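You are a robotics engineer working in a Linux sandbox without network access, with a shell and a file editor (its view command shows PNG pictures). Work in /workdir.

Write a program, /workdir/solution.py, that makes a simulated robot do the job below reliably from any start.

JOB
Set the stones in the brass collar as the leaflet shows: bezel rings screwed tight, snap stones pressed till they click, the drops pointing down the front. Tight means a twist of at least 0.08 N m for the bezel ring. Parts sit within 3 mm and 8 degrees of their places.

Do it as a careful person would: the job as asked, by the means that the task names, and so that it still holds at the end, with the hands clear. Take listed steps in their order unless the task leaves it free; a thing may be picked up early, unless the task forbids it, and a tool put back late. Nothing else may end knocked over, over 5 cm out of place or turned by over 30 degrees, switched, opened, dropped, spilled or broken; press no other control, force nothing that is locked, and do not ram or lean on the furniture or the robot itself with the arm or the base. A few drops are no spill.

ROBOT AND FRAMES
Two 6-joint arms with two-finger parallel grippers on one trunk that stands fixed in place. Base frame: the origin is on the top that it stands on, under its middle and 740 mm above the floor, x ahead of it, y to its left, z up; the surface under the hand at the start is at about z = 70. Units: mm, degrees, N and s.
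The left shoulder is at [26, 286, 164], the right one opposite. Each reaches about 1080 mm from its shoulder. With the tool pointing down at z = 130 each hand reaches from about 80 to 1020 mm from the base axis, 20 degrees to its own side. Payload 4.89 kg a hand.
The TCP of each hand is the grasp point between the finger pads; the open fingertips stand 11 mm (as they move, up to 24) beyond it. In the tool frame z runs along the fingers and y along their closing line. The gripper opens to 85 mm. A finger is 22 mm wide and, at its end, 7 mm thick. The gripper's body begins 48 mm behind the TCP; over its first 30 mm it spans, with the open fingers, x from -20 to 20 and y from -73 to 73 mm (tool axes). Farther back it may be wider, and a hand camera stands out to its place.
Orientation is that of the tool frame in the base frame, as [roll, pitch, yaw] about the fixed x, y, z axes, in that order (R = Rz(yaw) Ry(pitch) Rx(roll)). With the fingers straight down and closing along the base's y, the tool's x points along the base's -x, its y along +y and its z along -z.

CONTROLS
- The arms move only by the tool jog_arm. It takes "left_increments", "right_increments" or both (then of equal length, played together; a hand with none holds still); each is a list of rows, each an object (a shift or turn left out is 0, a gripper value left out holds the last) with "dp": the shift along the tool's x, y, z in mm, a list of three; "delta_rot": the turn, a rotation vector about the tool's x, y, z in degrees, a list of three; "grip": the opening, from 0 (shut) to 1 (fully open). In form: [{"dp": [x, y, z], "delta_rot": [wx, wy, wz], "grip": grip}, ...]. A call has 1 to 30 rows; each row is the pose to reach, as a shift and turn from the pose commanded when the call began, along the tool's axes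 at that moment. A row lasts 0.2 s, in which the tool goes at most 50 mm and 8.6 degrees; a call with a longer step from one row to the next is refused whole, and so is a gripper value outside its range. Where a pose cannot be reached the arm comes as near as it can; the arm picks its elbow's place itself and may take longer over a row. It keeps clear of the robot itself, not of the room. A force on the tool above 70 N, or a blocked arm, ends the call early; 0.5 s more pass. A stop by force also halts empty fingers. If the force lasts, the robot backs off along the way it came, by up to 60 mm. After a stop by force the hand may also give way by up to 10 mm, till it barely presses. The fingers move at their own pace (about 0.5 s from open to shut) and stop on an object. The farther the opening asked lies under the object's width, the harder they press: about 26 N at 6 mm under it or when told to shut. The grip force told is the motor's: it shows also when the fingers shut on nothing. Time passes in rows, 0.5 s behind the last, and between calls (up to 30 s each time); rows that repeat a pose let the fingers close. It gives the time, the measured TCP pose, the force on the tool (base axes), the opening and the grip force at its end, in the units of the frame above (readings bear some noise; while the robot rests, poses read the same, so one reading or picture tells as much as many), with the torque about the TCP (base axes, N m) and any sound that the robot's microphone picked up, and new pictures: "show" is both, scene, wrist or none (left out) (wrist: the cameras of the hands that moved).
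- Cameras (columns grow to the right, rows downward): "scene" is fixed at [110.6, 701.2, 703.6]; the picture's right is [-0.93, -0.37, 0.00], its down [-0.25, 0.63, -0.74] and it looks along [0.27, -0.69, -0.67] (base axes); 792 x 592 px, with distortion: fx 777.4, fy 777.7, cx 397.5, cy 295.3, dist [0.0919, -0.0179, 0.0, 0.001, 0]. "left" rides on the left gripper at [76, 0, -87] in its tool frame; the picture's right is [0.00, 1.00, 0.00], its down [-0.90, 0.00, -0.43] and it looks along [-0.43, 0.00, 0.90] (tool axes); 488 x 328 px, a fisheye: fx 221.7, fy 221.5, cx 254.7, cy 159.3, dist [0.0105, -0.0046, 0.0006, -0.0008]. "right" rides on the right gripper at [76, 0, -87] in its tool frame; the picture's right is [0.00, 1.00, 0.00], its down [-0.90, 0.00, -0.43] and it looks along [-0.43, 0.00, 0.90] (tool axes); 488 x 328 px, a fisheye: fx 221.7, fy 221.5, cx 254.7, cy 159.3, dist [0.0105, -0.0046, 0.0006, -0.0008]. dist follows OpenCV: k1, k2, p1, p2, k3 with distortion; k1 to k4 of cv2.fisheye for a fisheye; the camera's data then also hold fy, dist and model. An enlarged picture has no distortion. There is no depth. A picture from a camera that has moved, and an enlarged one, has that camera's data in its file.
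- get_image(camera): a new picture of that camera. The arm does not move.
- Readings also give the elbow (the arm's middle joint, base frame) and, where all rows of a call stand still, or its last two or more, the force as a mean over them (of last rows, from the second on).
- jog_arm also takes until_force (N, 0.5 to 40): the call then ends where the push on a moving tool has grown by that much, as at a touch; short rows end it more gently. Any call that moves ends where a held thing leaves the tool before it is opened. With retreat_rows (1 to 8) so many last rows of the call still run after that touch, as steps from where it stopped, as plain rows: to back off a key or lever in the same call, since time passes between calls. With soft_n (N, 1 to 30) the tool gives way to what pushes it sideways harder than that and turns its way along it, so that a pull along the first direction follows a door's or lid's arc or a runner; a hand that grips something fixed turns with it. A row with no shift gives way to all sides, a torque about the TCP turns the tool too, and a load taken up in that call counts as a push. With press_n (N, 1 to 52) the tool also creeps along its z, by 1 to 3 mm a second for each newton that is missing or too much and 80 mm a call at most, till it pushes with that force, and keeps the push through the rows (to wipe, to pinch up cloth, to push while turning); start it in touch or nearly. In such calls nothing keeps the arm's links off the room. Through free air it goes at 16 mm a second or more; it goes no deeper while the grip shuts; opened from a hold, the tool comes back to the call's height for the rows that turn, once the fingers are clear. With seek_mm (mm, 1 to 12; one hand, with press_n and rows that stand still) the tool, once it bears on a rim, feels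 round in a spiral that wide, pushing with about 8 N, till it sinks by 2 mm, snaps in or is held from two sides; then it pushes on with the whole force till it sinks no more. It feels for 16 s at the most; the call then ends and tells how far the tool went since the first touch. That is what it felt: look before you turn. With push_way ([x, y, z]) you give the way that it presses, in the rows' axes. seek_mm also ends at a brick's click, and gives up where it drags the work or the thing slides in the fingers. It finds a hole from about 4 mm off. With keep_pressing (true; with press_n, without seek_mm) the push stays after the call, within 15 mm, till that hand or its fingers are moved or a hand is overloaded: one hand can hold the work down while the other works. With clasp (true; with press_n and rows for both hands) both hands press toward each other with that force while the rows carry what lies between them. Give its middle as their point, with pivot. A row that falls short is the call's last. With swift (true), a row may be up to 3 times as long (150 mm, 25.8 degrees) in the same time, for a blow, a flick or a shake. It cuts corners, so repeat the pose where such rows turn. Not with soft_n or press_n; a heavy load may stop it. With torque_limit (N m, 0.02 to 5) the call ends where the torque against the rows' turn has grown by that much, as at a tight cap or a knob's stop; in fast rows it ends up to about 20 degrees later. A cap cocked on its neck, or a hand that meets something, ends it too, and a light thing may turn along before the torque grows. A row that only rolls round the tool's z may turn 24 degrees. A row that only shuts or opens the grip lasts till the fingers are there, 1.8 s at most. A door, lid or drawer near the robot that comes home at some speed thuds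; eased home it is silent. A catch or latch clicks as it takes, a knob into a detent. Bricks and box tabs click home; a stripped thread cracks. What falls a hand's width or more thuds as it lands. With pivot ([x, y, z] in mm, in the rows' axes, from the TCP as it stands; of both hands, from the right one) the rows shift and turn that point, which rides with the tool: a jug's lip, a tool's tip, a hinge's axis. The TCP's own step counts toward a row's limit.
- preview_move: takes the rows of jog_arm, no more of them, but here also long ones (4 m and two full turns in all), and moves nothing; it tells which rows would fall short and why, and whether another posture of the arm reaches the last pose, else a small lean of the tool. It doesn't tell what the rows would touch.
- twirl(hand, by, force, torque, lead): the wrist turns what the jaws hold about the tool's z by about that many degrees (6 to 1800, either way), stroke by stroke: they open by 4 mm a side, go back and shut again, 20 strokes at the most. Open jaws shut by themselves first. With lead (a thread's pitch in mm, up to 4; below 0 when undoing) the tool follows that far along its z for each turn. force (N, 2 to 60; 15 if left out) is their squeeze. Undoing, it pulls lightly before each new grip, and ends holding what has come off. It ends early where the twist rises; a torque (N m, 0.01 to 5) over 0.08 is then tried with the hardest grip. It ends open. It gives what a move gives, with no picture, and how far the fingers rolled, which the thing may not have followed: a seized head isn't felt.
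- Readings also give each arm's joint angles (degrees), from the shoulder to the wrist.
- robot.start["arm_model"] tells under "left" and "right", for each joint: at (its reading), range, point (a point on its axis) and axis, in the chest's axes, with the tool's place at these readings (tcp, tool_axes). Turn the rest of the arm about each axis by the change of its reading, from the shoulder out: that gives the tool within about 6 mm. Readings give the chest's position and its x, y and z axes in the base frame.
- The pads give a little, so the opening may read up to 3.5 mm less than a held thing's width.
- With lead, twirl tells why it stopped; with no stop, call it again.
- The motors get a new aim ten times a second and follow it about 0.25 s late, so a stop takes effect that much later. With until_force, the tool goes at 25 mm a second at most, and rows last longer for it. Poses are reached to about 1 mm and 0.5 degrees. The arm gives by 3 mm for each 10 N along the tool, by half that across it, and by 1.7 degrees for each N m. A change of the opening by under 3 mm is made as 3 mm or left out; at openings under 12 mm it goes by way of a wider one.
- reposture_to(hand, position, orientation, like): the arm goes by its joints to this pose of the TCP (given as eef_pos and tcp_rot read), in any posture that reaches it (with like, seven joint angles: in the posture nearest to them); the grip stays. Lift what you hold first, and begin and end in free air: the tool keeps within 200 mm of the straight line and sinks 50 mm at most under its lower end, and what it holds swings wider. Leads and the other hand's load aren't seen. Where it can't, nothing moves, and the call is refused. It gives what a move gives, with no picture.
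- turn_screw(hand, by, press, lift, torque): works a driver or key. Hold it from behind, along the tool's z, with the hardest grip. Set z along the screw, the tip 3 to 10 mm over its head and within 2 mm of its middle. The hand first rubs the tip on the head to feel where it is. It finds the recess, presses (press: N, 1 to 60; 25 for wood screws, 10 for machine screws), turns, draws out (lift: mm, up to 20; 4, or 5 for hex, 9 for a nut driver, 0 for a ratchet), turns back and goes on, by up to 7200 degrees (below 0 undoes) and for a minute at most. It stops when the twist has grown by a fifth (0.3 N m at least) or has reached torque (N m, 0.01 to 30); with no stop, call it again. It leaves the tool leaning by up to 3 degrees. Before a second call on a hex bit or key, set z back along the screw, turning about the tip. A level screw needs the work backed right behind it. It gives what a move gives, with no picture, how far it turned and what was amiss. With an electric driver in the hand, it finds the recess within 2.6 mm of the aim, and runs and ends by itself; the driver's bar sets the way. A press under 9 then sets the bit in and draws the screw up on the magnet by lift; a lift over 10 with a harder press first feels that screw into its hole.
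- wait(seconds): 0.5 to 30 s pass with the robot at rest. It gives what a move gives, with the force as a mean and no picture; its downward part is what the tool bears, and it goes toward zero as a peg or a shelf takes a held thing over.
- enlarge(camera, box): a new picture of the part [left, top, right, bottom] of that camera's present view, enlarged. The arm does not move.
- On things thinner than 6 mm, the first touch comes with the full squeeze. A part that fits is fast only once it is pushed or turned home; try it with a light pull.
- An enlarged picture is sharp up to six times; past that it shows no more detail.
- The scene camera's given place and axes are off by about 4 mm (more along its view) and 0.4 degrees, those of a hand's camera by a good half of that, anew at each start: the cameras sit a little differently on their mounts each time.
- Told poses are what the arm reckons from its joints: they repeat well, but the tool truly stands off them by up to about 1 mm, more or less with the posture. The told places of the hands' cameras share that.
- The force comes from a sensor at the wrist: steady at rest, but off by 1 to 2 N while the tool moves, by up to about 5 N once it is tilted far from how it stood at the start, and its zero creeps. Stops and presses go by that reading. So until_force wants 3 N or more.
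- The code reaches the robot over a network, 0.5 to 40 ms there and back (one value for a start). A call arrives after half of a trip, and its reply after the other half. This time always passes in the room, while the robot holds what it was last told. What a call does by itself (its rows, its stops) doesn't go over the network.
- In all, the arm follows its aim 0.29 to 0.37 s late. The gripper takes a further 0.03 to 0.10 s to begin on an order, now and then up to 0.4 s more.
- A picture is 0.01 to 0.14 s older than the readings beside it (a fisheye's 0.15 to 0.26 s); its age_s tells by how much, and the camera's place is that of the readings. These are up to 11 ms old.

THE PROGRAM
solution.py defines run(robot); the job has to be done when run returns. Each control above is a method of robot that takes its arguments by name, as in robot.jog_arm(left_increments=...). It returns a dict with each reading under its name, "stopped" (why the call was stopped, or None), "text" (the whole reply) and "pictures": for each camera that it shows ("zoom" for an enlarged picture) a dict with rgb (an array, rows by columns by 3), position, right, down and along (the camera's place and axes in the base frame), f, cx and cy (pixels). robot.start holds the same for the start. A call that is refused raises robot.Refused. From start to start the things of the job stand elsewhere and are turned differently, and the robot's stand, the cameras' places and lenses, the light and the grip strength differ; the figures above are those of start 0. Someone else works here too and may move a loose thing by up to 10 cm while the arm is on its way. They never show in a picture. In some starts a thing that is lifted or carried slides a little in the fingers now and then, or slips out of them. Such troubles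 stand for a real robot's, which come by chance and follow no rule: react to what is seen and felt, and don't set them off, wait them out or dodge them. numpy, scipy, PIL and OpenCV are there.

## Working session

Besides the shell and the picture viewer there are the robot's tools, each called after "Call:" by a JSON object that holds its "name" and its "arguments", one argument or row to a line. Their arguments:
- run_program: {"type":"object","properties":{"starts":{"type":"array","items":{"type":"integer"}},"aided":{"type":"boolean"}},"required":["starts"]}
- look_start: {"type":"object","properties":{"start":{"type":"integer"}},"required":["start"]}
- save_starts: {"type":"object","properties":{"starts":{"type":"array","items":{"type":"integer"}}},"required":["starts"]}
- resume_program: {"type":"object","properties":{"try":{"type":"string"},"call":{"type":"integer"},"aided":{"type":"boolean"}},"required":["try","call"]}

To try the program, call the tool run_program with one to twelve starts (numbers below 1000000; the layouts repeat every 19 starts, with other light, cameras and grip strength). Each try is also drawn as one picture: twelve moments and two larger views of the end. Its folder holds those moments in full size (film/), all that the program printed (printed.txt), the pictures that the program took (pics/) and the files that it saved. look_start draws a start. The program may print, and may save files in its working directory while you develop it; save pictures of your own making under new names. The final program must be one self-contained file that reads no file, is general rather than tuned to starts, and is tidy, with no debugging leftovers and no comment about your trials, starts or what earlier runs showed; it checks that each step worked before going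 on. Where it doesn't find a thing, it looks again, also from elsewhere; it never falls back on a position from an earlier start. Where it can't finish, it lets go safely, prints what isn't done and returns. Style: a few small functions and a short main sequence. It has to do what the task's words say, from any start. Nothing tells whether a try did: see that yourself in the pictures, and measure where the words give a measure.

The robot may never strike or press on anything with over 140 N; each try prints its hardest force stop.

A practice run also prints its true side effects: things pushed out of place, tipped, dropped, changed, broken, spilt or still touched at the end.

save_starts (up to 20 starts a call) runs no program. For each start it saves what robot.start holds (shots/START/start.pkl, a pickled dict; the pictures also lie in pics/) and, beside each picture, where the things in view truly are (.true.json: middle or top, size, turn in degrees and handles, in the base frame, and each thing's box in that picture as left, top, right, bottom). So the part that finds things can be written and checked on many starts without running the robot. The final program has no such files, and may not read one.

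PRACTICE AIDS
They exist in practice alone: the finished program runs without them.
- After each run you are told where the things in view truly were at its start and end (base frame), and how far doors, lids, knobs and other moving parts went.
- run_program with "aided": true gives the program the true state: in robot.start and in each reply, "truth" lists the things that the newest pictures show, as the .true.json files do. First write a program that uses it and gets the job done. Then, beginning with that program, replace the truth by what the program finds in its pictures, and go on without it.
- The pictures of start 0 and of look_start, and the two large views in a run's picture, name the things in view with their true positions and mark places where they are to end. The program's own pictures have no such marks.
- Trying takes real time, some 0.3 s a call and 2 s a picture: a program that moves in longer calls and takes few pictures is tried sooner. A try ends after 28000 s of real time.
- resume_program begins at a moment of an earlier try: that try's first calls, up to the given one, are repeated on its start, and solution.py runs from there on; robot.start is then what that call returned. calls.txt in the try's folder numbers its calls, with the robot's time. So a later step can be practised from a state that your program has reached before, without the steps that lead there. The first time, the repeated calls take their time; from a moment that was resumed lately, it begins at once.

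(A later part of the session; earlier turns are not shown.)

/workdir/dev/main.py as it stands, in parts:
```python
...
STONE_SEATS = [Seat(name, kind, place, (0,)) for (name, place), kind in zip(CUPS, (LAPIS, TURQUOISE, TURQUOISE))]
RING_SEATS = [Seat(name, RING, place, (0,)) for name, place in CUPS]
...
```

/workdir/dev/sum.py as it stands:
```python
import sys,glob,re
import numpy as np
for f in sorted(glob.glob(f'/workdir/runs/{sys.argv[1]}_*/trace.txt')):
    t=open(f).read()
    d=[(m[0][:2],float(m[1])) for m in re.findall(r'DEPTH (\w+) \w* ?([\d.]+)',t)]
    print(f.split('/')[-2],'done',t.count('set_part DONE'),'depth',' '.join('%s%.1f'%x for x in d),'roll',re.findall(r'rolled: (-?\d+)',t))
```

Call:
{"name": "run_program", "arguments": {
  "starts": [12,13,14,15,16,17,18,11]
}}

```text
start 12: the program ran to its end; ended at 1034 s after 734 calls; force stops 0; side effects: none; picture: runs/030_start12/film.png
truly, at the start (base frame, mm): turquoise stone middle [253.0, 198.0, 12.0], turned -80.0 degrees; lapis stone middle [290.0, 306.0, 12.0], turned -80.0 degrees; turquoise stone middle [244.0, 247.0, 12.0], turned -80.0 degrees; bezel ring middle [344.0, 321.0, 11.0], turned -80.0 degrees; bezel ring middle [354.0, 266.0, 11.0], turned -80.0 degrees; bezel ring middle [363.0, 212.0, 11.0], turned -80.0 degrees; pink drop snap stone middle [242.0, -203.0, 10.0], turned -87.0 degrees; pink drop snap stone middle [245.0, -253.0, 10.0], turned -87.0 degrees; red snap stone middle [251.0, -303.0, 10.0], turned -87.0 degrees; red snap stone middle [331.0, -199.0, 10.0], turned -87.0 degrees; pearl snap stone middle [333.0, -249.0, 10.0], turned -87.0 degrees; pearl snap stone middle [336.0, -299.0, 10.0], turned -87.0 degrees; leaflet middle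 [642.0, 0.0, 203.0], turned -90.0 degrees; leaflet middle [873.0, 0.0, 203.0], turned 90.0 degrees; brass collar middle [310.0, 0.0, 25.0], turned -90.0 degrees; setting tray middle [288.0, -251.0, 5.0], turned -87.0 degrees
truly, at the end (base frame, mm): turquoise stone middle [264.0, -54.0, 32.0], turned -70.0 degrees; lapis stone middle [249.0, 3.0, 32.0], turned -71.0 degrees; turquoise stone middle [270.0, 59.0, 32.0], turned -81.0 degrees; bezel ring middle [270.0, 59.0, 31.0], turned -82.0 degrees; bezel ring middle [249.0, 4.0, 31.0], turned -83.0 degrees; bezel ring middle [264.0, -54.0, 31.0], turned -80.0 degrees; pink drop snap stone middle [223.0, -29.0, 30.0], turned -93.0 degrees; pink drop snap stone middle [227.0, 39.0, 30.0], turned -91.0 degrees; red snap stone middle [305.0, 76.0, 30.0], turned -90.0 degrees; red snap stone middle [297.0, -74.0, 30.0], turned -90.0 degrees; pearl snap stone middle [325.0, -77.0, 30.0], turned 179.0 degrees; pearl snap stone middle [334.0, 76.0, 30.0], turned 179.0 degrees
180 left turquoise stone: stopped in row 2 (left hand): the held thing left the tool; the commanded pose is now the measured one
690 right pink drop: it does not lie on its seat
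sim 1034 s, real 925 s, 131 pictures

start 13: the program ran to its end; ended at 961 s after 676 calls; force stops 0; side effects: none; picture: runs/030_start13/film.png
truly, at the start (base frame, mm): turquoise stone middle [274.0, 113.0, 12.0], turned -54.0 degrees; lapis stone middle [260.0, 227.0, 12.0], turned -54.0 degrees; turquoise stone middle [245.0, 154.0, 12.0], turned -54.0 degrees; bezel ring middle [302.0, 264.0, 11.0], turned -54.0 degrees; bezel ring middle [335.0, 219.0, 11.0], turned -54.0 degrees; bezel ring middle [367.0, 175.0, 11.0], turned -54.0 degrees; pink drop snap stone middle [364.0, -310.0, 10.0], turned -102.0 degrees; pink drop snap stone middle [354.0, -359.0, 10.0], turned -102.0 degrees; red snap stone middle [347.0, -409.0, 10.0], turned -102.0 degrees; red snap stone middle [451.0, -328.0, 10.0], turned -102.0 degrees; pearl snap stone middle [441.0, -377.0, 10.0], turned -102.0 degrees; pearl snap stone middle [430.0, -426.0, 10.0], turned -102.0 degrees; leaflet middle [637.0, -134.0, 203.0], turned -89.0 degrees; setting tray middle [397.0, -368.0, 5.0], turned -102.0 degrees; brass collar middle [310.0, -100.0, 25.0], turned -90.0 degrees; amethyst stone middle [319.0, 146.0, 12.0], turned -54.0 degrees
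truly, at the end (base frame, mm): turquoise stone middle [270.0, -41.0, 32.0], turned -14.0 degrees; lapis stone middle [249.0, -96.0, 32.0], turned -58.0 degrees; turquoise stone middle [264.0, -154.0, 32.0], turned -64.0 degrees; bezel ring middle [249.0, -96.0, 31.0], turned -57.0 degrees; bezel ring middle [270.0, -41.0, 31.0], turned -57.0 degrees; bezel ring middle [264.0, -154.0, 31.0], turned -57.0 degrees; pink drop snap stone middle [227.0, -61.0, 30.0], turned -91.0 degrees; pink drop snap stone middle [223.0, -129.0, 30.0], turned -91.0 degrees; red snap stone middle [305.0, -24.0, 30.0], turned -104.0 degrees; red snap stone middle [296.0, -174.0, 30.0], turned -104.0 degrees; pearl snap stone middle [334.0, -24.0, 30.0], turned 165.0 degrees; pearl snap stone middle [325.0, -177.0, 30.0], turned 165.0 degrees
172 left turquoise stone: the fingers did not close on it
sim 961 s, real 819 s, 121 pictures

start 14: the program ran to its end; ended at 987 s after 776 calls; force stops 0; side effects: none; picture: runs/030_start14/film.png
truly, at the start (base frame, mm): turquoise stone middle [203.0, 213.0, 12.0], turned -107.0 degrees; lapis stone middle [285.0, 292.0, 12.0], turned -107.0 degrees; turquoise stone middle [218.0, 261.0, 12.0], turned -107.0 degrees; bezel ring middle [340.0, 281.0, 11.0], turned -107.0 degrees; bezel ring middle [324.0, 228.0, 11.0], turned -107.0 degrees; bezel ring middle [307.0, 176.0, 11.0], turned -107.0 degrees; pink drop snap stone middle [232.0, -264.0, 10.0], turned -120.0 degrees; pink drop snap stone middle [207.0, -307.0, 10.0], turned -120.0 degrees; red snap stone middle [186.0, -352.0, 10.0], turned -120.0 degrees; red snap stone middle [309.0, -308.0, 10.0], turned -120.0 degrees; pearl snap stone middle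 [284.0, -351.0, 10.0], turned -120.0 degrees; pearl snap stone middle [259.0, -395.0, 10.0], turned -120.0 degrees; leaflet middle [642.0, -50.0, 203.0], turned -90.0 degrees; amethyst stone middle [255.0, 197.0, 12.0], turned -107.0 degrees; stone tray middle [270.0, 245.0, 5.0], turned -107.0 degrees; setting tray middle [245.0, -329.0, 5.0], turned -120.0 degrees
truly, at the end (base frame, mm): turquoise stone middle [265.0, -106.0, 32.0], turned -109.0 degrees; lapis stone middle [248.0, -48.0, 32.0], turned -111.0 degrees; turquoise stone middle [269.0, 7.0, 32.0], turned -110.0 degrees; bezel ring middle [248.0, -48.0, 31.0], turned -108.0 degrees; bezel ring middle [269.0, 7.0, 31.0], turned -109.0 degrees; bezel ring middle [264.0, -106.0, 31.0], turned -109.0 degrees; pink drop snap stone middle [226.0, -13.0, 30.0], turned -92.0 degrees; pink drop snap stone middle [223.0, -82.0, 30.0], turned -92.0 degrees; red snap stone middle [298.0, -126.0, 30.0], turned 13.0 degrees; red snap stone middle [304.0, 25.0, 30.0], turned -122.0 degrees; pearl snap stone middle [333.0, 25.0, 30.0], turned 148.0 degrees; pearl snap stone middle [326.0, -128.0, 30.0], turned 148.0 degrees
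sim 987 s, real 894 s, 116 pictures

start 15: the program ran to its end; ended at 1080 s after 794 calls; force stops 0; side effects: none; picture: runs/030_start15/film.png
truly, at the start (base frame, mm): turquoise stone middle [194.0, 123.0, 12.0], turned -63.0 degrees; lapis stone middle [199.0, 237.0, 12.0], turned -63.0 degrees; turquoise stone middle [172.0, 167.0, 12.0], turned -63.0 degrees; bezel ring middle [247.0, 266.0, 11.0], turned -63.0 degrees; bezel ring middle [271.0, 217.0, 11.0], turned -63.0 degrees; bezel ring middle [296.0, 168.0, 11.0], turned -63.0 degrees; pink drop snap stone middle [310.0, -330.0, 10.0], turned -109.0 degrees; pink drop snap stone middle [294.0, -377.0, 10.0], turned -109.0 degrees; red snap stone middle [281.0, -425.0, 10.0], turned -109.0 degrees; red snap stone middle [394.0, -359.0, 10.0], turned -109.0 degrees; pearl snap stone middle [378.0, -406.0, 10.0], turned -109.0 degrees; pearl snap stone middle [362.0, -453.0, 10.0], turned -109.0 degrees; leaflet middle [642.0, -100.0, 203.0], turned -90.0 degrees; setting tray middle [335.0, -391.0, 5.0], turned -109.0 degrees; brass collar middle [310.0, -100.0, 25.0], turned -90.0 degrees; amethyst stone middle [244.0, 147.0, 12.0], turned -63.0 degrees
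truly, at the end (base frame, mm): turquoise stone middle [265.0, -155.0, 32.0], turned -70.0 degrees; lapis stone middle [248.0, -98.0, 32.0], turned -155.0 degrees; turquoise stone middle [268.0, -42.0, 32.0], turned -66.0 degrees; bezel ring middle [248.0, -98.0, 31.0], turned -65.0 degrees; bezel ring middle [268.0, -42.0, 31.0], turned -65.0 degrees; bezel ring middle [265.0, -155.0, 31.0], turned -66.0 degrees; pink drop snap stone middle [225.0, -63.0, 30.0], turned -91.0 degrees; pink drop snap stone middle [223.0, -132.0, 30.0], turned -92.0 degrees; red snap stone middle [298.0, -175.0, 30.0], turned -111.0 degrees; red snap stone middle [303.0, -25.0, 30.0], turned -110.0 degrees; pearl snap stone middle [331.0, -24.0, 30.0], turned 156.0 degrees; pearl snap stone middle [327.0, -177.0, 30.0], turned 155.0 degrees
137 middle lapis stone: it has slid in the fingers
sim 1080 s, real 919 s, 123 pictures

start 16: the program ran to its end; ended at 1035 s after 723 calls; force stops 0; side effects: none; picture: runs/030_start16/film.png
truly, at the start (base frame, mm): turquoise stone middle [128.0, 121.0, 12.0], turned -76.0 degrees; lapis stone middle [157.0, 231.0, 12.0], turned -76.0 degrees; turquoise stone middle [116.0, 169.0, 12.0], turned -76.0 degrees; bezel ring middle [211.0, 249.0, 11.0], turned -76.0 degrees; bezel ring middle [224.0, 196.0, 11.0], turned -76.0 degrees; bezel ring middle [237.0, 143.0, 11.0], turned -76.0 degrees; pink drop snap stone middle [218.0, -264.0, 10.0], turned -80.0 degrees; pink drop snap stone middle [227.0, -314.0, 10.0], turned -80.0 degrees; red snap stone middle [240.0, -362.0, 10.0], turned -80.0 degrees; red snap stone middle [306.0, -249.0, 10.0], turned -80.0 degrees; pearl snap stone middle [315.0,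 -298.0, 10.0], turned -80.0 degrees; pearl snap stone middle [324.0, -347.0, 10.0], turned -80.0 degrees; leaflet middle [633.0, -84.0, 203.0], turned -90.0 degrees; setting tray middle [270.0, -306.0, 5.0], turned -80.0 degrees; brass collar middle [310.0, -50.0, 25.0], turned -90.0 degrees; leaflet middle [873.0, -50.0, 203.0], turned 90.0 degrees
truly, at the end (base frame, mm): turquoise stone middle [265.0, -105.0, 32.0], turned -70.0 degrees; lapis stone middle [248.0, -48.0, 32.0], turned -81.0 degrees; turquoise stone middle [267.0, 8.0, 32.0], turned -70.0 degrees; bezel ring middle [248.0, -49.0, 31.0], turned -77.0 degrees; bezel ring middle [268.0, 7.0, 31.0], turned -76.0 degrees; bezel ring middle [265.0, -105.0, 31.0], turned -78.0 degrees; pink drop snap stone middle [223.0, -82.0, 30.0], turned -92.0 degrees; pink drop snap stone middle [225.0, -14.0, 30.0], turned -92.0 degrees; red snap stone middle [298.0, -125.0, 30.0], turned -81.0 degrees; red snap stone middle [302.0, 25.0, 30.0], turned -81.0 degrees; pearl snap stone middle [331.0, 26.0, 30.0], turned -171.0 degrees; pearl snap stone middle [327.0, -127.0, 30.0], turned -173.0 degrees
sim 1034 s, real 921 s, 116 pictures

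start 17: the program ran to its end; ended at 1045 s after 783 calls; force stops 0; side effects: none; picture: runs/030_start17/film.png
truly, at the start (base frame, mm): turquoise stone middle [192.0, 260.0, 12.0], turned -99.0 degrees; lapis stone middle [261.0, 351.0, 12.0], turned -99.0 degrees; turquoise stone middle [199.0, 309.0, 12.0], turned -99.0 degrees; bezel ring middle [317.0, 347.0, 11.0], turned -99.0 degrees; bezel ring middle [309.0, 293.0, 11.0], turned -99.0 degrees; bezel ring middle [301.0, 239.0, 11.0], turned -99.0 degrees; pink drop snap stone middle [157.0, -143.0, 10.0], turned -115.0 degrees; pink drop snap stone middle [136.0, -189.0, 10.0], turned -115.0 degrees; red snap stone middle [119.0, -235.0, 10.0], turned -115.0 degrees; red snap stone middle [238.0, -180.0, 10.0], turned -115.0 degrees; pearl snap stone middle [217.0, -226.0, 10.0], turned -115.0 degrees; pearl snap stone middle [196.0, -271.0, 10.0], turned -115.0 degrees; leaflet middle [638.0, 59.0, 203.0], turned -91.0 degrees; leaflet middle [873.0, 50.0, 203.0], turned 90.0 degrees; brass collar middle [310.0, 50.0, 25.0], turned -90.0 degrees; stone tray middle [254.0, 301.0, 5.0], turned -99.0 degrees
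truly, at the end (base frame, mm): turquoise stone middle [266.0, -6.0, 32.0], turned -89.0 degrees; lapis stone middle [250.0, 51.0, 32.0], turned -100.0 degrees; turquoise stone middle [270.0, 107.0, 32.0], turned -93.0 degrees; bezel ring middle [266.0, -6.0, 31.0], turned -111.0 degrees; bezel ring middle [250.0, 51.0, 31.0], turned -100.0 degrees; bezel ring middle [270.0, 107.0, 31.0], turned -100.0 degrees; red snap stone middle [299.0, -26.0, 30.0], turned -72.0 degrees; pearl snap stone middle [328.0, -28.0, 30.0], turned 153.0 degrees
sim 1045 s, real 918 s, 116 pictures

start 18: the program ran to its end; ended at 1168 s after 912 calls; force stops 0; side effects: none; picture: runs/030_start18/film.png
truly, at the start (base frame, mm): turquoise stone middle [348.0, 153.0, 12.0], turned -81.0 degrees; lapis stone middle [386.0, 260.0, 12.0], turned -81.0 degrees; turquoise stone middle [340.0, 202.0, 12.0], turned -81.0 degrees; bezel ring middle [440.0, 275.0, 11.0], turned -81.0 degrees; bezel ring middle [449.0, 220.0, 11.0], turned -81.0 degrees; bezel ring middle [458.0, 166.0, 11.0], turned -81.0 degrees; pink drop snap stone middle [203.0, -295.0, 10.0], turned -77.0 degrees; pink drop snap stone middle [214.0, -343.0, 10.0], turned -77.0 degrees; red snap stone middle [229.0, -391.0, 10.0], turned -77.0 degrees; red snap stone middle [290.0, -275.0, 10.0], turned -77.0 degrees; pearl snap stone middle [301.0, -324.0, 10.0], turned -77.0 degrees; pearl snap stone middle [312.0, -372.0, 10.0], turned -77.0 degrees; leaflet middle [642.0, -50.0, 203.0], turned -90.0 degrees; amethyst stone middle [402.0, 162.0, 12.0], turned -81.0 degrees; stone tray middle [394.0, 211.0, 5.0], turned -81.0 degrees; jade stone middle [332.0, 252.0, 12.0], turned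 -81.0 degrees
truly, at the end (base frame, mm): turquoise stone middle [268.0, -106.0, 32.0], turned -91.0 degrees; lapis stone middle [251.0, -50.0, 32.0], turned -87.0 degrees; turquoise stone middle [269.0, 7.0, 32.0], turned -67.0 degrees; bezel ring middle [251.0, -50.0, 31.0], turned -80.0 degrees; bezel ring middle [270.0, 6.0, 31.0], turned -75.0 degrees; bezel ring middle [269.0, -106.0, 31.0], turned -81.0 degrees; pink drop snap stone middle [227.0, -15.0, 30.0], turned -92.0 degrees; pink drop snap stone middle [227.0, -84.0, 30.0], turned -92.0 degrees; red snap stone middle [303.0, -126.0, 30.0], turned -32.0 degrees; red snap stone middle [304.0, 25.0, 30.0], turned -73.0 degrees; pearl snap stone middle [333.0, 26.0, 30.0], turned -168.0 degrees; pearl snap stone middle [331.0, -127.0, 30.0], turned -168.0 degrees
700 right pink drop: the hand did not get where it was sent
744 right pink drop: the hand did not get where it was sent
799 right pink drop: it points the wrong way in the fingers
sim 1168 s, real 1045 s, 138 pictures

start 11: the program ran to its end; ended at 1083 s after 844 calls; force stops 0; side effects: none; picture: runs/030_start11/film.png
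truly, at the start (base frame, mm): turquoise stone middle [152.0, 134.0, 12.0], turned -103.0 degrees; lapis stone middle [228.0, 219.0, 12.0], turned -103.0 degrees; turquoise stone middle [164.0, 183.0, 12.0], turned -103.0 degrees; bezel ring middle [284.0, 211.0, 11.0], turned -103.0 degrees; bezel ring middle [272.0, 158.0, 11.0], turned -103.0 degrees; bezel ring middle [259.0, 104.0, 11.0], turned -103.0 degrees; pink drop snap stone middle [218.0, -319.0, 10.0], turned -102.0 degrees; pink drop snap stone middle [208.0, -367.0, 10.0], turned -102.0 degrees; red snap stone middle [201.0, -417.0, 10.0], turned -102.0 degrees; red snap stone middle [305.0, -337.0, 10.0], turned -102.0 degrees; pearl snap stone middle [295.0, -386.0, 10.0], turned -102.0 degrees; pearl snap stone middle [284.0, -435.0, 10.0], turned -102.0 degrees; leaflet middle [542.0, -100.0, 203.0], turned -90.0 degrees; leaflet middle [773.0, -100.0, 203.0], turned 90.0 degrees; amethyst stone middle [206.0, 121.0, 12.0], turned -103.0 degrees; stone tray middle [217.0, 170.0, 5.0], turned -103.0 degrees
truly, at the end (base frame, mm): turquoise stone middle [165.0, -155.0, 32.0], turned -114.0 degrees; lapis stone middle [148.0, -99.0, 32.0], turned -103.0 degrees; turquoise stone middle [168.0, -43.0, 32.0], turned -103.0 degrees; bezel ring middle [148.0, -99.0, 31.0], turned -104.0 degrees; bezel ring middle [167.0, -43.0, 31.0], turned -100.0 degrees; bezel ring middle [165.0, -156.0, 31.0], turned -104.0 degrees; pink drop snap stone middle [125.0, -64.0, 30.0], turned -90.0 degrees; pink drop snap stone middle [123.0, -133.0, 30.0], turned -92.0 degrees; red snap stone middle [199.0, -175.0, 30.0], turned 31.0 degrees; red snap stone middle [202.0, -25.0, 30.0], turned -103.0 degrees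; pearl snap stone middle [231.0, -24.0, 30.0], turned 167.0 degrees; pearl snap stone middle [227.0, -177.0, 30.0], turned 168.0 degrees
838 right red stone: the hand did not get where it was sent
sim 1083 s, real 981 s, 121 pictures
```

```bash
cd /workdir; python dev/sum.py 030; grep -B12 "does not lie" runs/030_start12/trace.txt | cut -c1-200; echo; grep -B5 "did not get" runs/030_start18/trace.txt | cut -c1-200; echo;  grep -B5 "did not get" runs/030_start11/trace.txt | cut -c1-200; tail -n +26 /tmp/e29.txt | awk '{ if ($7>0.4 || /TRUE|MISSED/) print }' | grep -v "TRUE [0-9]* .*[0-9]s $" 
```

```text
030_start11 done 12 depth la25.2 tu25.1 tu24.1 be25.7 be25.9 be24.9 pi25.4 pi25.5 re25.2 re25.4 pe0.4 pe0.3 roll ['710', '713', '710']
030_start12 done 12 depth la24.7 tu25.1 be25.6 be25.9 be25.7 pi25.2 pi25.2 pi25.4 re25.4 re25.5 pe0.2 pe0.2 roll ['683', '673', '694']
030_start13 done 12 depth la25.1 tu25.6 tu25.1 be25.6 be25.9 be26.0 pi25.8 pi25.1 re25.4 re25.6 pe0.2 pe0.4 roll ['702', '686', '706']
030_start14 done 12 depth la25.0 tu26.1 tu24.8 be26.0 be25.8 be26.0 pi25.4 pi25.3 re25.5 re25.5 pe0.3 pe0.0 roll ['691', '691', '697']
030_start15 done 12 depth la24.8 tu24.6 tu23.7 be25.5 be25.8 be25.5 pi25.5 pi25.0 re25.2 re24.9 pe0.6 pe0.8 roll ['706', '692', '702']
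030_start16 done 12 depth la24.2 tu24.8 tu24.6 be25.9 be25.9 be25.7 pi25.0 pi25.4 re25.1 re25.3 pe0.6 pe0.4 roll ['725', '687', '687']
030_start17 done 12 depth la24.9 tu25.3 tu24.5 be25.8 be26.0 be26.4 pi25.4 pi25.1 re25.6 re25.4 pe0.3 pe0.3 roll ['687', '677', '682']
030_start18 done 12 depth la24.4 tu23.9 tu24.4 be25.8 be26.2 be25.7 pi24.9 pi25.2 re24.8 re25.4 pe0.1 pe0.3 roll ['684', '689', '684']
 660.6    part #89 measure pink drop [ 233.39 -205.92   28.  ] d [-2.44 -8.58] votes 0.33 col 0.71 head 2.5 NONE
 660.6 measure [ 245.69 -203.26    4.  ]
 663.9    r grip<close_on<pick_up<w [ 245.4 -203.5   76.6] yaw 21.0 gap 26.0 F [0.1, 0.4, -1.1]  off 1.0
 675.0    r grip<close_on<pick_up<w [ 246.2 -203.6   30. ] yaw 23.1 gap 16.8 F [-0.4, -0.1, -0.3]  off 1.0
 676.6 pick_up [ 0.29  0.   26.  ]
 679.1 locate (True, 'right', array([309.89,  -0.11,  -3.46]), 90)
 679.1    part #91 check_hold pink drop [259.45 -20.81  49.5 ] d [-0.21 -0.84] votes 0.47 col 0.96 head -8.0 
 679.1 check_hold (array([ 0.73, -0.74, 26.  ]), np.float64(24.536933817795358))
 687.6    r move<touch<touch<lower_onto [227.1 -29.1  51.2] yaw 21.1 gap 16.8 F [-0.4, -0.1, 0.8] stopped in row 9 (right hand): TOUCH 
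 687.6    DEPTH pink drop 25.2 xy [ 0.02 -0.44]
 689.3    r grip<let_go<set_part<w [227.1 -29.1  51.1] yaw 21.1 gap 23.6 F [-0.1, -0.1, -0.2]  off 0.1
 690.5    part #92 seated pink drop [226.87 -29.18  25.3 ] d [0.17 0.38] votes 0.44 col 1.00 head 2.0 
 690.5 PRINT right pink drop: it does not lie on its seat

 694.6    part #83 measure pink drop [ 206.12 -340.36   28.  ] d [-11.88   3.64] votes 0.62 col 0.96 head 21.5 
 694.6    part #84 measure pink drop [ 207.26 -348.96   28.  ] d [ 1.14 -8.6 ] votes 0.36 col 0.62 head 13.5 
 694.6 measure [ 217.45 -341.55    4.  ]
 697.9    l grip<close_on<pick_up<w [ 217.6 -344.5   75.9] yaw 42.5 gap 26.0 F [-0.4, 1.6, -0.3]  off 0.6
 700.5    l move<go<close_on<pick_up [ 217.6 -342.5   66.7] yaw 38.4 gap 26.0 F [-0.9, 1.4, -0.2]  off 36.8
 700.5 PRINT right pink drop: the hand did not get where it was sent
--
 737.9    part #88 measure pink drop [ 206.12 -338.58   28.  ] d [-11.88   3.42] votes 0.61 col 1.00 head 6.5 
 737.9    part #89 measure pink drop [ 203.36 -347.08   28.  ] d [-2.76 -8.5 ] votes 0.22 col 0.50 head 133.0 NONE
 737.9 measure [ 217.59 -341.83    4.  ]
 741.3    l grip<close_on<pick_up<w [ 218.3 -341.9   75.9] yaw 39.0 gap 26.0 F [-0.8, 1.9, -0.5]  off 0.3
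 743.9    l move<go<close_on<pick_up [ 218.4 -342.    66.3] yaw 37.9 gap 26.0 F [-0.1, 1.7, -0.1]  off 36.4
 743.9 PRINT right pink drop: the hand did not get where it was sent

 830.6    part #97 measure red stone [ 203.26 -406.3    28.  ] d [ 1.26 11.7 ] votes 0.76 col 0.96  
 830.6    part #98 measure red stone [ 194.66 -409.4    28.  ] d [-8.6 -3.1] votes 0.32 col 0.46  NONE
 830.6 measure [ 200.58 -417.88    4.  ]
 834.8    l grip<close_on<pick_up<w [ 202.6 -419.    74.9] yaw -45.1 gap 26.0 F [-0.3, -0.4, 0.4]  off 0.0
 838.1    l move<go<close_on<pick_up [ 200.4 -417.2   50.3] yaw -45.1 gap 26.0 F [-0.3, -0.9, 0.7]  off 20.4
 838.1 PRINT right red stone: the hand did not get where it was sent
75 165 beze old 0.50 new 0.42 tilt 178 x [216. 188.   5.] 10s 
226 166 beze old 0.56 new 0.56 tilt 3 x [248. -54.  38.] 10s 
244 166 beze old 0.43 new 0.44 tilt 107 x [ 236. -260.   21.] 11s 
296 167 turq old 0.68 new 0.68 tilt 172 x [176. 139.  12.] 8s 
322 167 beze old 0.79 new 0.81 tilt 177 x [298. 100.   6.] 14s 
396 182 turq old 0.83 new 0.92 tilt 88 x [152. -76.  34.] 10s 
```

View /workdir/runs/030_start17/film.png

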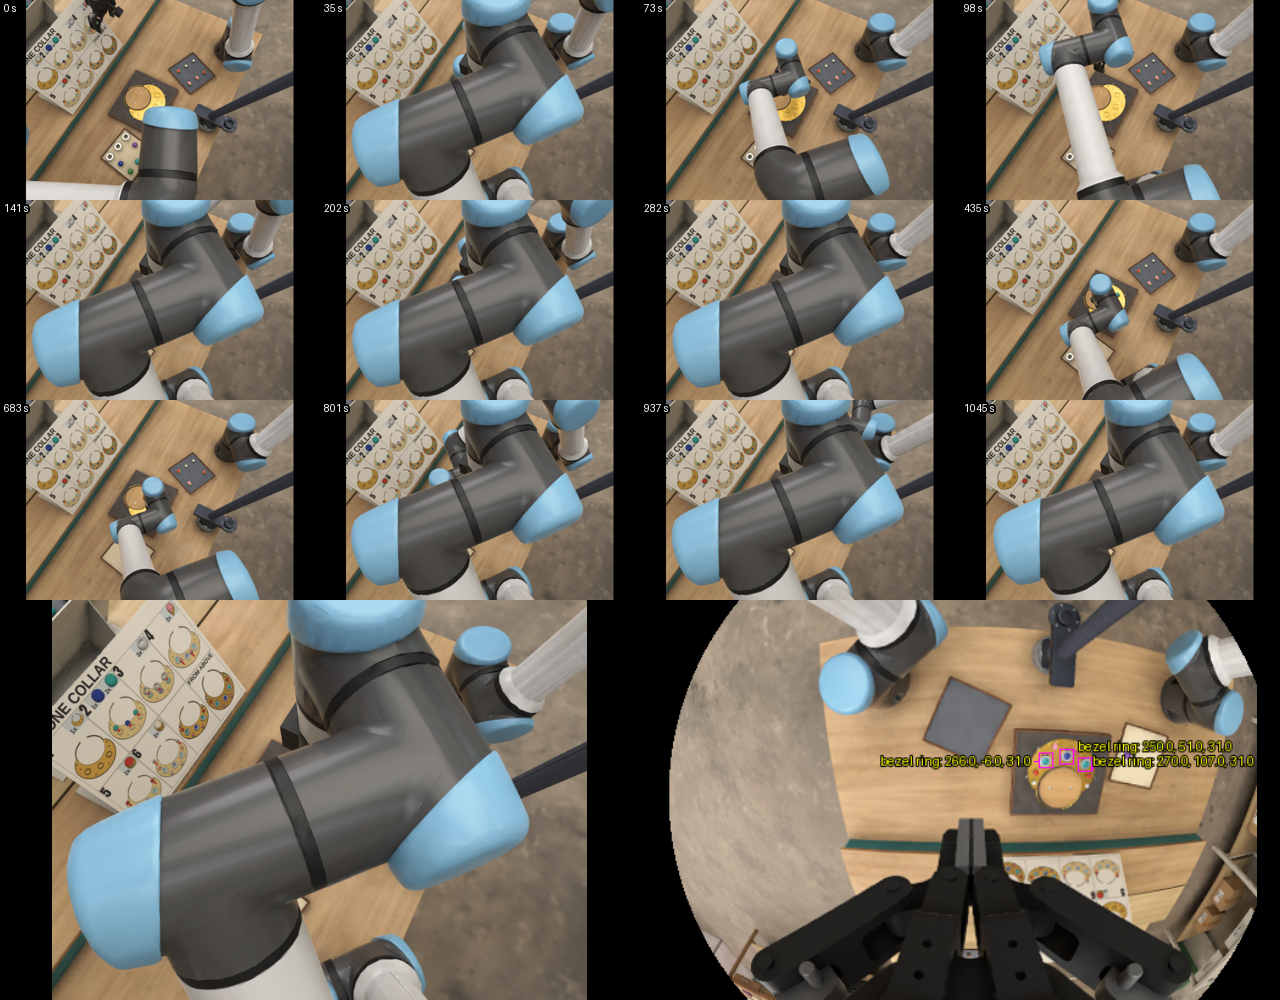

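```bash
cd /workdir; cp dev/main.py dev/main_v5.py; cat > /tmp/cfg.py <<'E'
DROP_SEATS, TILTS, SEED = range(6), (0, 30, 50, 60, 70), 1
SEATS = STONE_SEATS + RING_SEATS
E
cat dev/main.py dev/trace.py dev/drop.py /tmp/cfg.py > solution.py
```

```text
(no output)
```

Call:
{"name": "run_program", "arguments": {
  "starts": [164,166,168,182,169,170],
  "aided": true
}}

```text
start 164: the program ran to its end; ended at 2246 s after 1455 calls; force stops 0; side effects: none; picture: runs/031_start164/film.png
truly, at the start (base frame, mm): turquoise stone middle [253.0, 198.0, 12.0], turned -80.0 degrees; lapis stone middle [290.0, 306.0, 12.0], turned -80.0 degrees; turquoise stone middle [244.0, 247.0, 12.0], turned -80.0 degrees; bezel ring middle [344.0, 320.0, 11.0], turned -80.0 degrees; bezel ring middle [354.0, 266.0, 11.0], turned -80.0 degrees; bezel ring middle [363.0, 212.0, 11.0], turned -80.0 degrees; pink drop snap stone middle [242.0, -204.0, 10.0], turned -87.0 degrees; pink drop snap stone middle [244.0, -254.0, 10.0], turned -87.0 degrees; red snap stone middle [251.0, -303.0, 10.0], turned -87.0 degrees; red snap stone middle [331.0, -199.0, 10.0], turned -87.0 degrees; pearl snap stone middle [333.0, -249.0, 10.0], turned -87.0 degrees; pearl snap stone middle [336.0, -299.0, 10.0], turned -87.0 degrees; leaflet middle [642.0, 0.0, 203.0], turned -90.0 degrees; stone tray middle [299.0, 257.0, 5.0], turned -80.0 degrees; leaflet middle [873.0, 0.0, 203.0], turned 90.0 degrees; brass collar middle [310.0, 0.0, 25.0], turned -90.0 degrees
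truly, at the end (base frame, mm): turquoise stone middle [269.0, -56.0, 32.0], turned -110.0 degrees; lapis stone middle [251.0, 1.0, 32.0], turned -15.0 degrees; turquoise stone middle [269.0, 57.0, 32.0], turned -28.0 degrees; bezel ring middle [251.0, 1.0, 31.0], turned -163.0 degrees; bezel ring middle [270.0, 57.0, 31.0], turned -116.0 degrees; bezel ring middle [269.0, -56.0, 31.0], turned -77.0 degrees; pink drop snap stone middle [242.0, -204.0, 10.0], turned -87.0 degrees; pink drop snap stone middle [244.0, -254.0, 10.0], turned -87.0 degrees; red snap stone middle [251.0, -303.0, 10.0], turned -87.0 degrees; red snap stone middle [331.0, -199.0, 10.0], turned -87.0 degrees; pearl snap stone middle [333.0, -249.0, 10.0], turned -87.0 degrees; pearl snap stone middle [336.0, -299.0, 10.0], turned -87.0 degrees
152 middle lapis stone: stopped in row 13 (left hand): the force on the tool changed by as much as was asked; the commanded pose now lies on the row's line, as far along as the tool got
194 middle lapis stone: DROPPED at [275.55 129.19  72.82] tilt 70
240 middle lapis stone: stopped in row 11 (left hand): the force on the tool changed by as much as was asked; the commanded pose now lies on the row's line, as far along as the tool got
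288 middle lapis stone: stopped in row 11 (left hand): the force on the tool changed by as much as was asked; the commanded pose now lies on the row's line, as far along as the tool got
336 middle lapis stone: stopped in row 10 (left hand): the force on the tool changed by as much as was asked; the commanded pose now lies on the row's line, as far along as the tool got
450 left turquoise stone: DROPPED at [254.64 161.52  80.92] tilt 60
799 left turquoise stone: it does not stand upright and free
870 left turquoise stone: it does not stand upright and free
1012 right turquoise stone: DROPPED at [258.25  92.97  82.15] tilt 60
1118 middle bezel ring: DROPPED at [289.92 130.71  82.21] tilt 30
1195 middle bezel ring: it does not stand upright and free
1273 middle bezel ring: it does not stand upright and free
1342 middle bezel ring: it does not stand upright and free
1602 left bezel ring: DROPPED at [353.85 252.27  82.38] tilt 0
2015 right bezel ring: DROPPED at [293.59  14.53  74.52] tilt 50
2076 right bezel ring: it does not stand upright and free
sim 2246 s, real 1961 s, 248 pictures

start 166: the program ran to its end; ended at 2876 s after 2149 calls; force stops 0; side effects: none; picture: runs/031_start166/film.png
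truly, at the start (base frame, mm): turquoise stone middle [203.0, 213.0, 12.0], turned -107.0 degrees; lapis stone middle [285.0, 292.0, 12.0], turned -107.0 degrees; turquoise stone middle [218.0, 261.0, 12.0], turned -107.0 degrees; bezel ring middle [340.0, 280.0, 11.0], turned -107.0 degrees; bezel ring middle [324.0, 228.0, 11.0], turned -107.0 degrees; bezel ring middle [307.0, 175.0, 11.0], turned -107.0 degrees; pink drop snap stone middle [232.0, -264.0, 10.0], turned -120.0 degrees; pink drop snap stone middle [207.0, -307.0, 10.0], turned -120.0 degrees; red snap stone middle [186.0, -353.0, 10.0], turned -120.0 degrees; red snap stone middle [309.0, -308.0, 10.0], turned -120.0 degrees; pearl snap stone middle [284.0, -351.0, 10.0], turned -120.0 degrees; pearl snap stone middle [259.0, -395.0, 10.0], turned -120.0 degrees; leaflet middle [642.0, -50.0, 203.0], turned -90.0 degrees; amethyst stone middle [255.0, 197.0, 12.0], turned -107.0 degrees; stone tray middle [270.0, 245.0, 5.0], turned -107.0 degrees
truly, at the end (base frame, mm): turquoise stone middle [299.0, -110.0, 32.0], turned -89.0 degrees; lapis stone middle [252.0, -48.0, 32.0], turned -139.0 degrees; turquoise stone middle [272.0, 8.0, 31.0], turned -161.0 degrees; bezel ring middle [252.0, -48.0, 31.0], turned -16.0 degrees; bezel ring middle [299.0, 108.0, 7.0], turned -36.0 degrees; bezel ring middle [272.0, 8.0, 34.0], turned 153.0 degrees; pink drop snap stone middle [232.0, -264.0, 10.0], turned -120.0 degrees; pink drop snap stone middle [207.0, -307.0, 10.0], turned -120.0 degrees; red snap stone middle [186.0, -353.0, 10.0], turned -120.0 degrees; red snap stone middle [309.0, -308.0, 10.0], turned -120.0 degrees; pearl snap stone middle [284.0, -351.0, 10.0], turned -120.0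 degrees; pearl snap stone middle [259.0, -395.0, 10.0], turned -120.0 degrees
136 middle lapis stone: DROPPED at [266.99 128.3   73.01] tilt 60
253 left turquoise stone: DROPPED at [254.53  69.19  81.06] tilt 70
425 left turquoise stone: it does not stand upright and free
556 right turquoise stone: DROPPED at [224.08 105.78  74.79] tilt 50
624 right turquoise stone: it does not stand upright and free
752 middle bezel ring: DROPPED at [267.78  20.66  83.71] tilt 30
981 left bezel ring: DROPPED at [305.86 157.46  83.42] tilt 70
1042 left bezel ring: its stone is no longer in the cup
1128 left bezel ring: its stone is no longer in the cup
1282 left bezel ring: it does not go into its seat
1440 left bezel ring: it does not go into its seat
1584 left bezel ring: it does not go into its seat
1738 left bezel ring: it does not go into its seat
1902 left bezel ring: it does not go into its seat
2050 left bezel ring: it does not go into its seat
2202 left bezel ring: it does not go into its seat
2354 left bezel ring: it does not go into its seat
2511 left bezel ring: it does not go into its seat
2670 left bezel ring: it does not go into its seat
2865 left bezel ring: it does not get tight
2867 Stopped: giving up on the left bezel ring
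2874 Not done: left bezel ring
2874 Not done: right bezel ring
sim 2874 s, real 2674 s, 400 pictures

start 168: the program ran to its end; ended at 2041 s after 1374 calls; force stops 0; side effects: none; picture: runs/031_start168/film.png
truly, at the start (base frame, mm): turquoise stone middle [128.0, 121.0, 12.0], turned -76.0 degrees; lapis stone middle [157.0, 231.0, 12.0], turned -76.0 degrees; turquoise stone middle [116.0, 169.0, 12.0], turned -76.0 degrees; bezel ring middle [211.0, 249.0, 11.0], turned -76.0 degrees; bezel ring middle [224.0, 196.0, 11.0], turned -76.0 degrees; bezel ring middle [237.0, 143.0, 11.0], turned -76.0 degrees; pink drop snap stone middle [218.0, -264.0, 10.0], turned -80.0 degrees; pink drop snap stone middle [227.0, -314.0, 10.0], turned -80.0 degrees; red snap stone middle [240.0, -362.0, 10.0], turned -80.0 degrees; red snap stone middle [306.0, -249.0, 10.0], turned -80.0 degrees; pearl snap stone middle [315.0, -298.0, 10.0], turned -80.0 degrees; pearl snap stone middle [324.0, -347.0, 10.0], turned -80.0 degrees; leaflet middle [633.0, -84.0, 203.0], turned -90.0 degrees; setting tray middle [270.0, -306.0, 5.0], turned -80.0 degrees; leaflet middle [873.0, -50.0, 203.0], turned 90.0 degrees
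truly, at the end (base frame, mm): turquoise stone middle [269.0, -106.0, 32.0], turned -61.0 degrees; lapis stone middle [251.0, -50.0, 32.0], turned 126.0 degrees; turquoise stone middle [269.0, 7.0, 32.0], turned -23.0 degrees; bezel ring middle [251.0, -49.0, 31.0], turned 126.0 degrees; bezel ring middle [270.0, 7.0, 31.0], turned -135.0 degrees; bezel ring middle [268.0, -106.0, 31.0], turned 106.0 degrees; pink drop snap stone middle [218.0, -264.0, 10.0], turned -80.0 degrees; pink drop snap stone middle [227.0, -314.0, 10.0], turned -80.0 degrees; red snap stone middle [240.0, -362.0, 10.0], turned -80.0 degrees; red snap stone middle [306.0, -249.0, 10.0], turned -80.0 degrees; pearl snap stone middle [315.0, -298.0, 10.0], turned -80.0 degrees; pearl snap stone middle [324.0, -347.0, 10.0], turned -80.0 degrees
147 middle lapis stone: DROPPED at [188.38 135.06  77.13] tilt 30
204 middle lapis stone: stopped in row 13 (left hand): the force on the tool changed by as much as was asked; the commanded pose now lies on the row's line, as far along as the tool got
252 middle lapis stone: stopped in row 13 (left hand): the force on the tool changed by as much as was asked; the commanded pose now lies on the row's line, as far along as the tool got
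299 middle lapis stone: stopped in row 11 (left hand): the force on the tool changed by as much as was asked; the commanded pose now lies on the row's line, as far along as the tool got
347 middle lapis stone: stopped in row 12 (left hand): the force on the tool changed by as much as was asked; the commanded pose now lies on the row's line, as far along as the tool got
434 middle lapis stone: it does not stand upright and free
554 left turquoise stone: DROPPED at [254.13  20.43  79.29] tilt 70
672 right turquoise stone: DROPPED at [148.4   88.61  75.7 ] tilt 0
726 right turquoise stone: it does not stand upright and free
786 right turquoise stone: it does not stand upright and free
920 middle bezel ring: DROPPED at [245.01 -21.56  76.35] tilt 30
997 middle bezel ring: it does not stand upright and free
1254 left bezel ring: DROPPED at [248.37  88.74  76.35] tilt 70
1329 left bezel ring: it does not stand upright and free
1403 left bezel ring: stopped in row 5 (right hand): the held thing left the tool; the commanded pose is now the measured one
1706 right bezel ring: DROPPED at [249.07  43.82  80.01] tilt 70
1779 right bezel ring: it does not stand upright and free
1855 right bezel ring: it does not stand upright and free
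sim 2040 s, real 1874 s, 243 pictures

start 182: the program ran to its end; ended at 2337 s after 1586 calls; force stops 0; side effects: none; picture: runs/031_start182/film.png
truly, at the start (base frame, mm): turquoise stone middle [152.0, 134.0, 12.0], turned -103.0 degrees; lapis stone middle [228.0, 219.0, 12.0], turned -103.0 degrees; turquoise stone middle [164.0, 183.0, 12.0], turned -103.0 degrees; bezel ring middle [284.0, 211.0, 11.0], turned -103.0 degrees; bezel ring middle [272.0, 158.0, 11.0], turned -103.0 degrees; bezel ring middle [259.0, 104.0, 11.0], turned -103.0 degrees; pink drop snap stone middle [218.0, -319.0, 10.0], turned -102.0 degrees; pink drop snap stone middle [208.0, -367.0, 10.0], turned -102.0 degrees; red snap stone middle [201.0, -417.0, 10.0], turned -102.0 degrees; red snap stone middle [305.0, -337.0, 10.0], turned -102.0 degrees; pearl snap stone middle [295.0, -386.0, 10.0], turned -102.0 degrees; pearl snap stone middle [284.0, -435.0, 10.0], turned -102.0 degrees; leaflet middle [542.0, -100.0, 203.0], turned -90.0 degrees; leaflet middle [773.0, -100.0, 203.0], turned 90.0 degrees; amethyst stone middle [206.0, 121.0, 12.0], turned -103.0 degrees; stone tray middle [217.0, 170.0, 5.0], turned -103.0 degrees
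truly, at the end (base frame, mm): turquoise stone middle [182.0, -2.0, 30.0], turned -179.0 degrees; lapis stone middle [151.0, -98.0, 32.0], turned 159.0 degrees; turquoise stone middle [172.0, -42.0, 32.0], turned 170.0 degrees; bezel ring middle [284.0, 211.0, 11.0], turned -103.0 degrees; bezel ring middle [272.0, 158.0, 11.0], turned -103.0 degrees; bezel ring middle [259.0, 104.0, 11.0], turned -103.0 degrees; pink drop snap stone middle [218.0, -319.0, 10.0], turned -102.0 degrees; pink drop snap stone middle [208.0, -367.0, 10.0], turned -102.0 degrees; red snap stone middle [201.0, -417.0, 10.0], turned -102.0 degrees; red snap stone middle [305.0, -337.0, 10.0], turned -102.0 degrees; pearl snap stone middle [295.0, -386.0, 10.0], turned -102.0 degrees; pearl snap stone middle [284.0, -435.0, 10.0], turned -102.0 degrees
147 middle lapis stone: DROPPED at [198.85 139.82  83.29] tilt 0
202 middle lapis stone: stopped in row 11 (right hand): the force on the tool changed by as much as was asked; the commanded pose now lies on the row's line, as far along as the tool got
262 middle lapis stone: stopped in row 11 (right hand): the force on the tool changed by as much as was asked; the commanded pose now lies on the row's line, as far along as the tool got
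325 middle lapis stone: stopped in row 12 (right hand): the force on the tool changed by as much as was asked; the commanded pose now lies on the row's line, as far along as the tool got
457 left turquoise stone: DROPPED at [165.71  16.5   72.21] tilt 30
513 left turquoise stone: it does not stand upright and free
580 left turquoise stone: it does not stand upright and free
656 left turquoise stone: it does not stand upright and free
797 right turquoise stone: DROPPED at [161.6  -45.19  79.27] tilt 60
890 right turquoise stone: it does not stand upright and free
1010 right turquoise stone: it does not stand upright and free
1148 right turquoise stone: it does not stand upright and free
1243 right turquoise stone: it does not stand upright and free
1328 right turquoise stone: it does not stand upright and free
1414 right turquoise stone: it does not stand upright and free
1549 right turquoise stone: it does not stand upright and free
1654 right turquoise stone: it does not stand upright and free
1737 right turquoise stone: it does not stand upright and free
1889 right turquoise stone: it does not stand upright and free
2035 right turquoise stone: it does not stand upright and free
2155 right turquoise stone: it does not stand upright and free
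2328 right turquoise stone: it does not stand upright and free
2330 Stopped: giving up on the right turquoise stone
2337 Not done: right turquoise stone
2337 Not done: middle bezel ring
2337 Not done: left bezel ring
2337 Not done: right bezel ring
sim 2337 s, real 1737 s, 205 pictures

start 169: the program ran to its end; ended at 1923 s after 1324 calls; force stops 0; side effects: none; picture: runs/031_start169/film.png
truly, at the start (base frame, mm): turquoise stone middle [192.0, 260.0, 12.0], turned -99.0 degrees; lapis stone middle [261.0, 351.0, 12.0], turned -99.0 degrees; turquoise stone middle [199.0, 309.0, 12.0], turned -99.0 degrees; bezel ring middle [317.0, 347.0, 11.0], turned -99.0 degrees; bezel ring middle [309.0, 293.0, 11.0], turned -99.0 degrees; bezel ring middle [301.0, 239.0, 11.0], turned -99.0 degrees; pink drop snap stone middle [157.0, -143.0, 10.0], turned -115.0 degrees; pink drop snap stone middle [136.0, -189.0, 10.0], turned -115.0 degrees; red snap stone middle [119.0, -235.0, 10.0], turned -115.0 degrees; red snap stone middle [238.0, -180.0, 10.0], turned -115.0 degrees; pearl snap stone middle [217.0, -226.0, 10.0], turned -115.0 degrees; pearl snap stone middle [196.0, -271.0, 10.0], turned -115.0 degrees; leaflet middle [638.0, 59.0, 203.0], turned -91.0 degrees; leaflet middle [873.0, 50.0, 203.0], turned 90.0 degrees; brass collar middle [310.0, 50.0, 25.0], turned -90.0 degrees
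truly, at the end (base frame, mm): turquoise stone middle [199.0, 80.0, 30.0], turned 58.0 degrees; lapis stone middle [252.0, 52.0, 32.0], turned 32.0 degrees; turquoise stone middle [273.0, 107.0, 32.0], turned 155.0 degrees; bezel ring middle [317.0, 347.0, 11.0], turned -99.0 degrees; bezel ring middle [309.0, 293.0, 11.0], turned -99.0 degrees; bezel ring middle [301.0, 239.0, 11.0], turned -99.0 degrees; pink drop snap stone middle [157.0, -143.0, 10.0], turned -115.0 degrees; pink drop snap stone middle [136.0, -189.0, 10.0], turned -115.0 degrees; red snap stone middle [119.0, -235.0, 10.0], turned -115.0 degrees; red snap stone middle [238.0, -180.0, 10.0], turned -115.0 degrees; pearl snap stone middle [217.0, -226.0, 10.0], turned -115.0 degrees; pearl snap stone middle [196.0, -271.0, 10.0], turned -115.0 degrees
142 middle lapis stone: DROPPED at [251.76 128.19  78.73] tilt 70
218 middle lapis stone: it does not stand upright and free
279 middle lapis stone: it does not stand upright and free
394 left turquoise stone: DROPPED at [219.54 249.24  72.3 ] tilt 50
535 right turquoise stone: DROPPED at [234.19 109.11  83.33] tilt 70
640 right turquoise stone: it does not stand upright and free
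739 right turquoise stone: it does not stand upright and free
828 right turquoise stone: it does not stand upright and free
953 right turquoise stone: it does not stand upright and free
1060 right turquoise stone: it does not stand upright and free
1170 right turquoise stone: it does not stand upright and free
1262 right turquoise stone: it does not stand upright and free
1368 right turquoise stone: it does not stand upright and free
1470 right turquoise stone: it does not stand upright and free
1569 right turquoise stone: it does not stand upright and free
1676 right turquoise stone: it does not stand upright and free
1802 right turquoise stone: it does not stand upright and free
1914 right turquoise stone: it does not stand upright and free
1915 Stopped: giving up on the right turquoise stone
1922 Not done: right turquoise stone
1922 Not done: middle bezel ring
1922 Not done: left bezel ring
1922 Not done: right bezel ring
sim 1922 s, real 1441 s, 171 pictures

start 170: the program ran to its end; ended at 1814 s after 1215 calls; force stops 0; side effects: none; picture: runs/031_start170/film.png
truly, at the start (base frame, mm): turquoise stone middle [348.0, 153.0, 12.0], turned -81.0 degrees; lapis stone middle [386.0, 260.0, 12.0], turned -81.0 degrees; turquoise stone middle [340.0, 202.0, 12.0], turned -81.0 degrees; bezel ring middle [440.0, 275.0, 11.0], turned -81.0 degrees; bezel ring middle [449.0, 220.0, 11.0], turned -81.0 degrees; bezel ring middle [458.0, 166.0, 11.0], turned -81.0 degrees; pink drop snap stone middle [203.0, -295.0, 10.0], turned -77.0 degrees; pink drop snap stone middle [214.0, -343.0, 10.0], turned -77.0 degrees; red snap stone middle [229.0, -391.0, 10.0], turned -77.0 degrees; red snap stone middle [290.0, -275.0, 10.0],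 turned -77.0 degrees; pearl snap stone middle [301.0, -324.0, 10.0], turned -77.0 degrees; pearl snap stone middle [312.0, -372.0, 10.0], turned -77.0 degrees; leaflet middle [642.0, -50.0, 203.0], turned -90.0 degrees; amethyst stone middle [402.0, 162.0, 12.0], turned -81.0 degrees; stone tray middle [394.0, 211.0, 5.0], turned -81.0 degrees; jade stone middle [332.0, 252.0, 12.0], turned -81.0 degrees
truly, at the end (base frame, mm): turquoise stone middle [274.0, 10.0, 32.0], turned -95.0 degrees; lapis stone middle [250.0, -46.0, 32.0], turned -133.0 degrees; turquoise stone middle [147.0, -129.0, 8.0], turned -47.0 degrees; bezel ring middle [440.0, 275.0, 11.0], turned -81.0 degrees; bezel ring middle [449.0, 220.0, 11.0], turned -81.0 degrees; bezel ring middle [458.0, 166.0, 11.0], turned -81.0 degrees; pink drop snap stone middle [203.0, -295.0, 10.0], turned -77.0 degrees; pink drop snap stone middle [214.0, -343.0, 10.0], turned -77.0 degrees; red snap stone middle [229.0, -391.0, 10.0], turned -77.0 degrees; red snap stone middle [290.0, -275.0, 10.0], turned -77.0 degrees; pearl snap stone middle [301.0, -324.0, 10.0], turned -77.0 degrees; pearl snap stone middle [312.0, -372.0, 10.0], turned -77.0 degrees
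127 middle lapis stone: DROPPED at [304.79  75.69  75.94] tilt 0
225 left turquoise stone: DROPPED at [271.07  15.5   75.4 ] tilt 30
401 right turquoise stone: it does not stand upright and free
530 right turquoise stone: it does not stand upright and free
636 right turquoise stone: it does not stand upright and free
748 right turquoise stone: it does not stand upright and free
864 right turquoise stone: it does not stand upright and free
974 right turquoise stone: it does not stand upright and free
1084 right turquoise stone: it does not stand upright and free
1184 right turquoise stone: it does not stand upright and free
1288 right turquoise stone: it does not stand upright and free
1398 right turquoise stone: it does not stand upright and free
1500 right turquoise stone: it does not stand upright and free
1596 right turquoise stone: it does not stand upright and free
1696 right turquoise stone: it does not stand upright and free
1802 right turquoise stone: it does not stand upright and free
1803 Stopped: giving up on the right turquoise stone
1813 Not done: right turquoise stone
1813 Not done: middle bezel ring
1813 Not done: left bezel ring
1813 Not done: right bezel ring
sim 1813 s, real 1332 s, 159 pictures
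```

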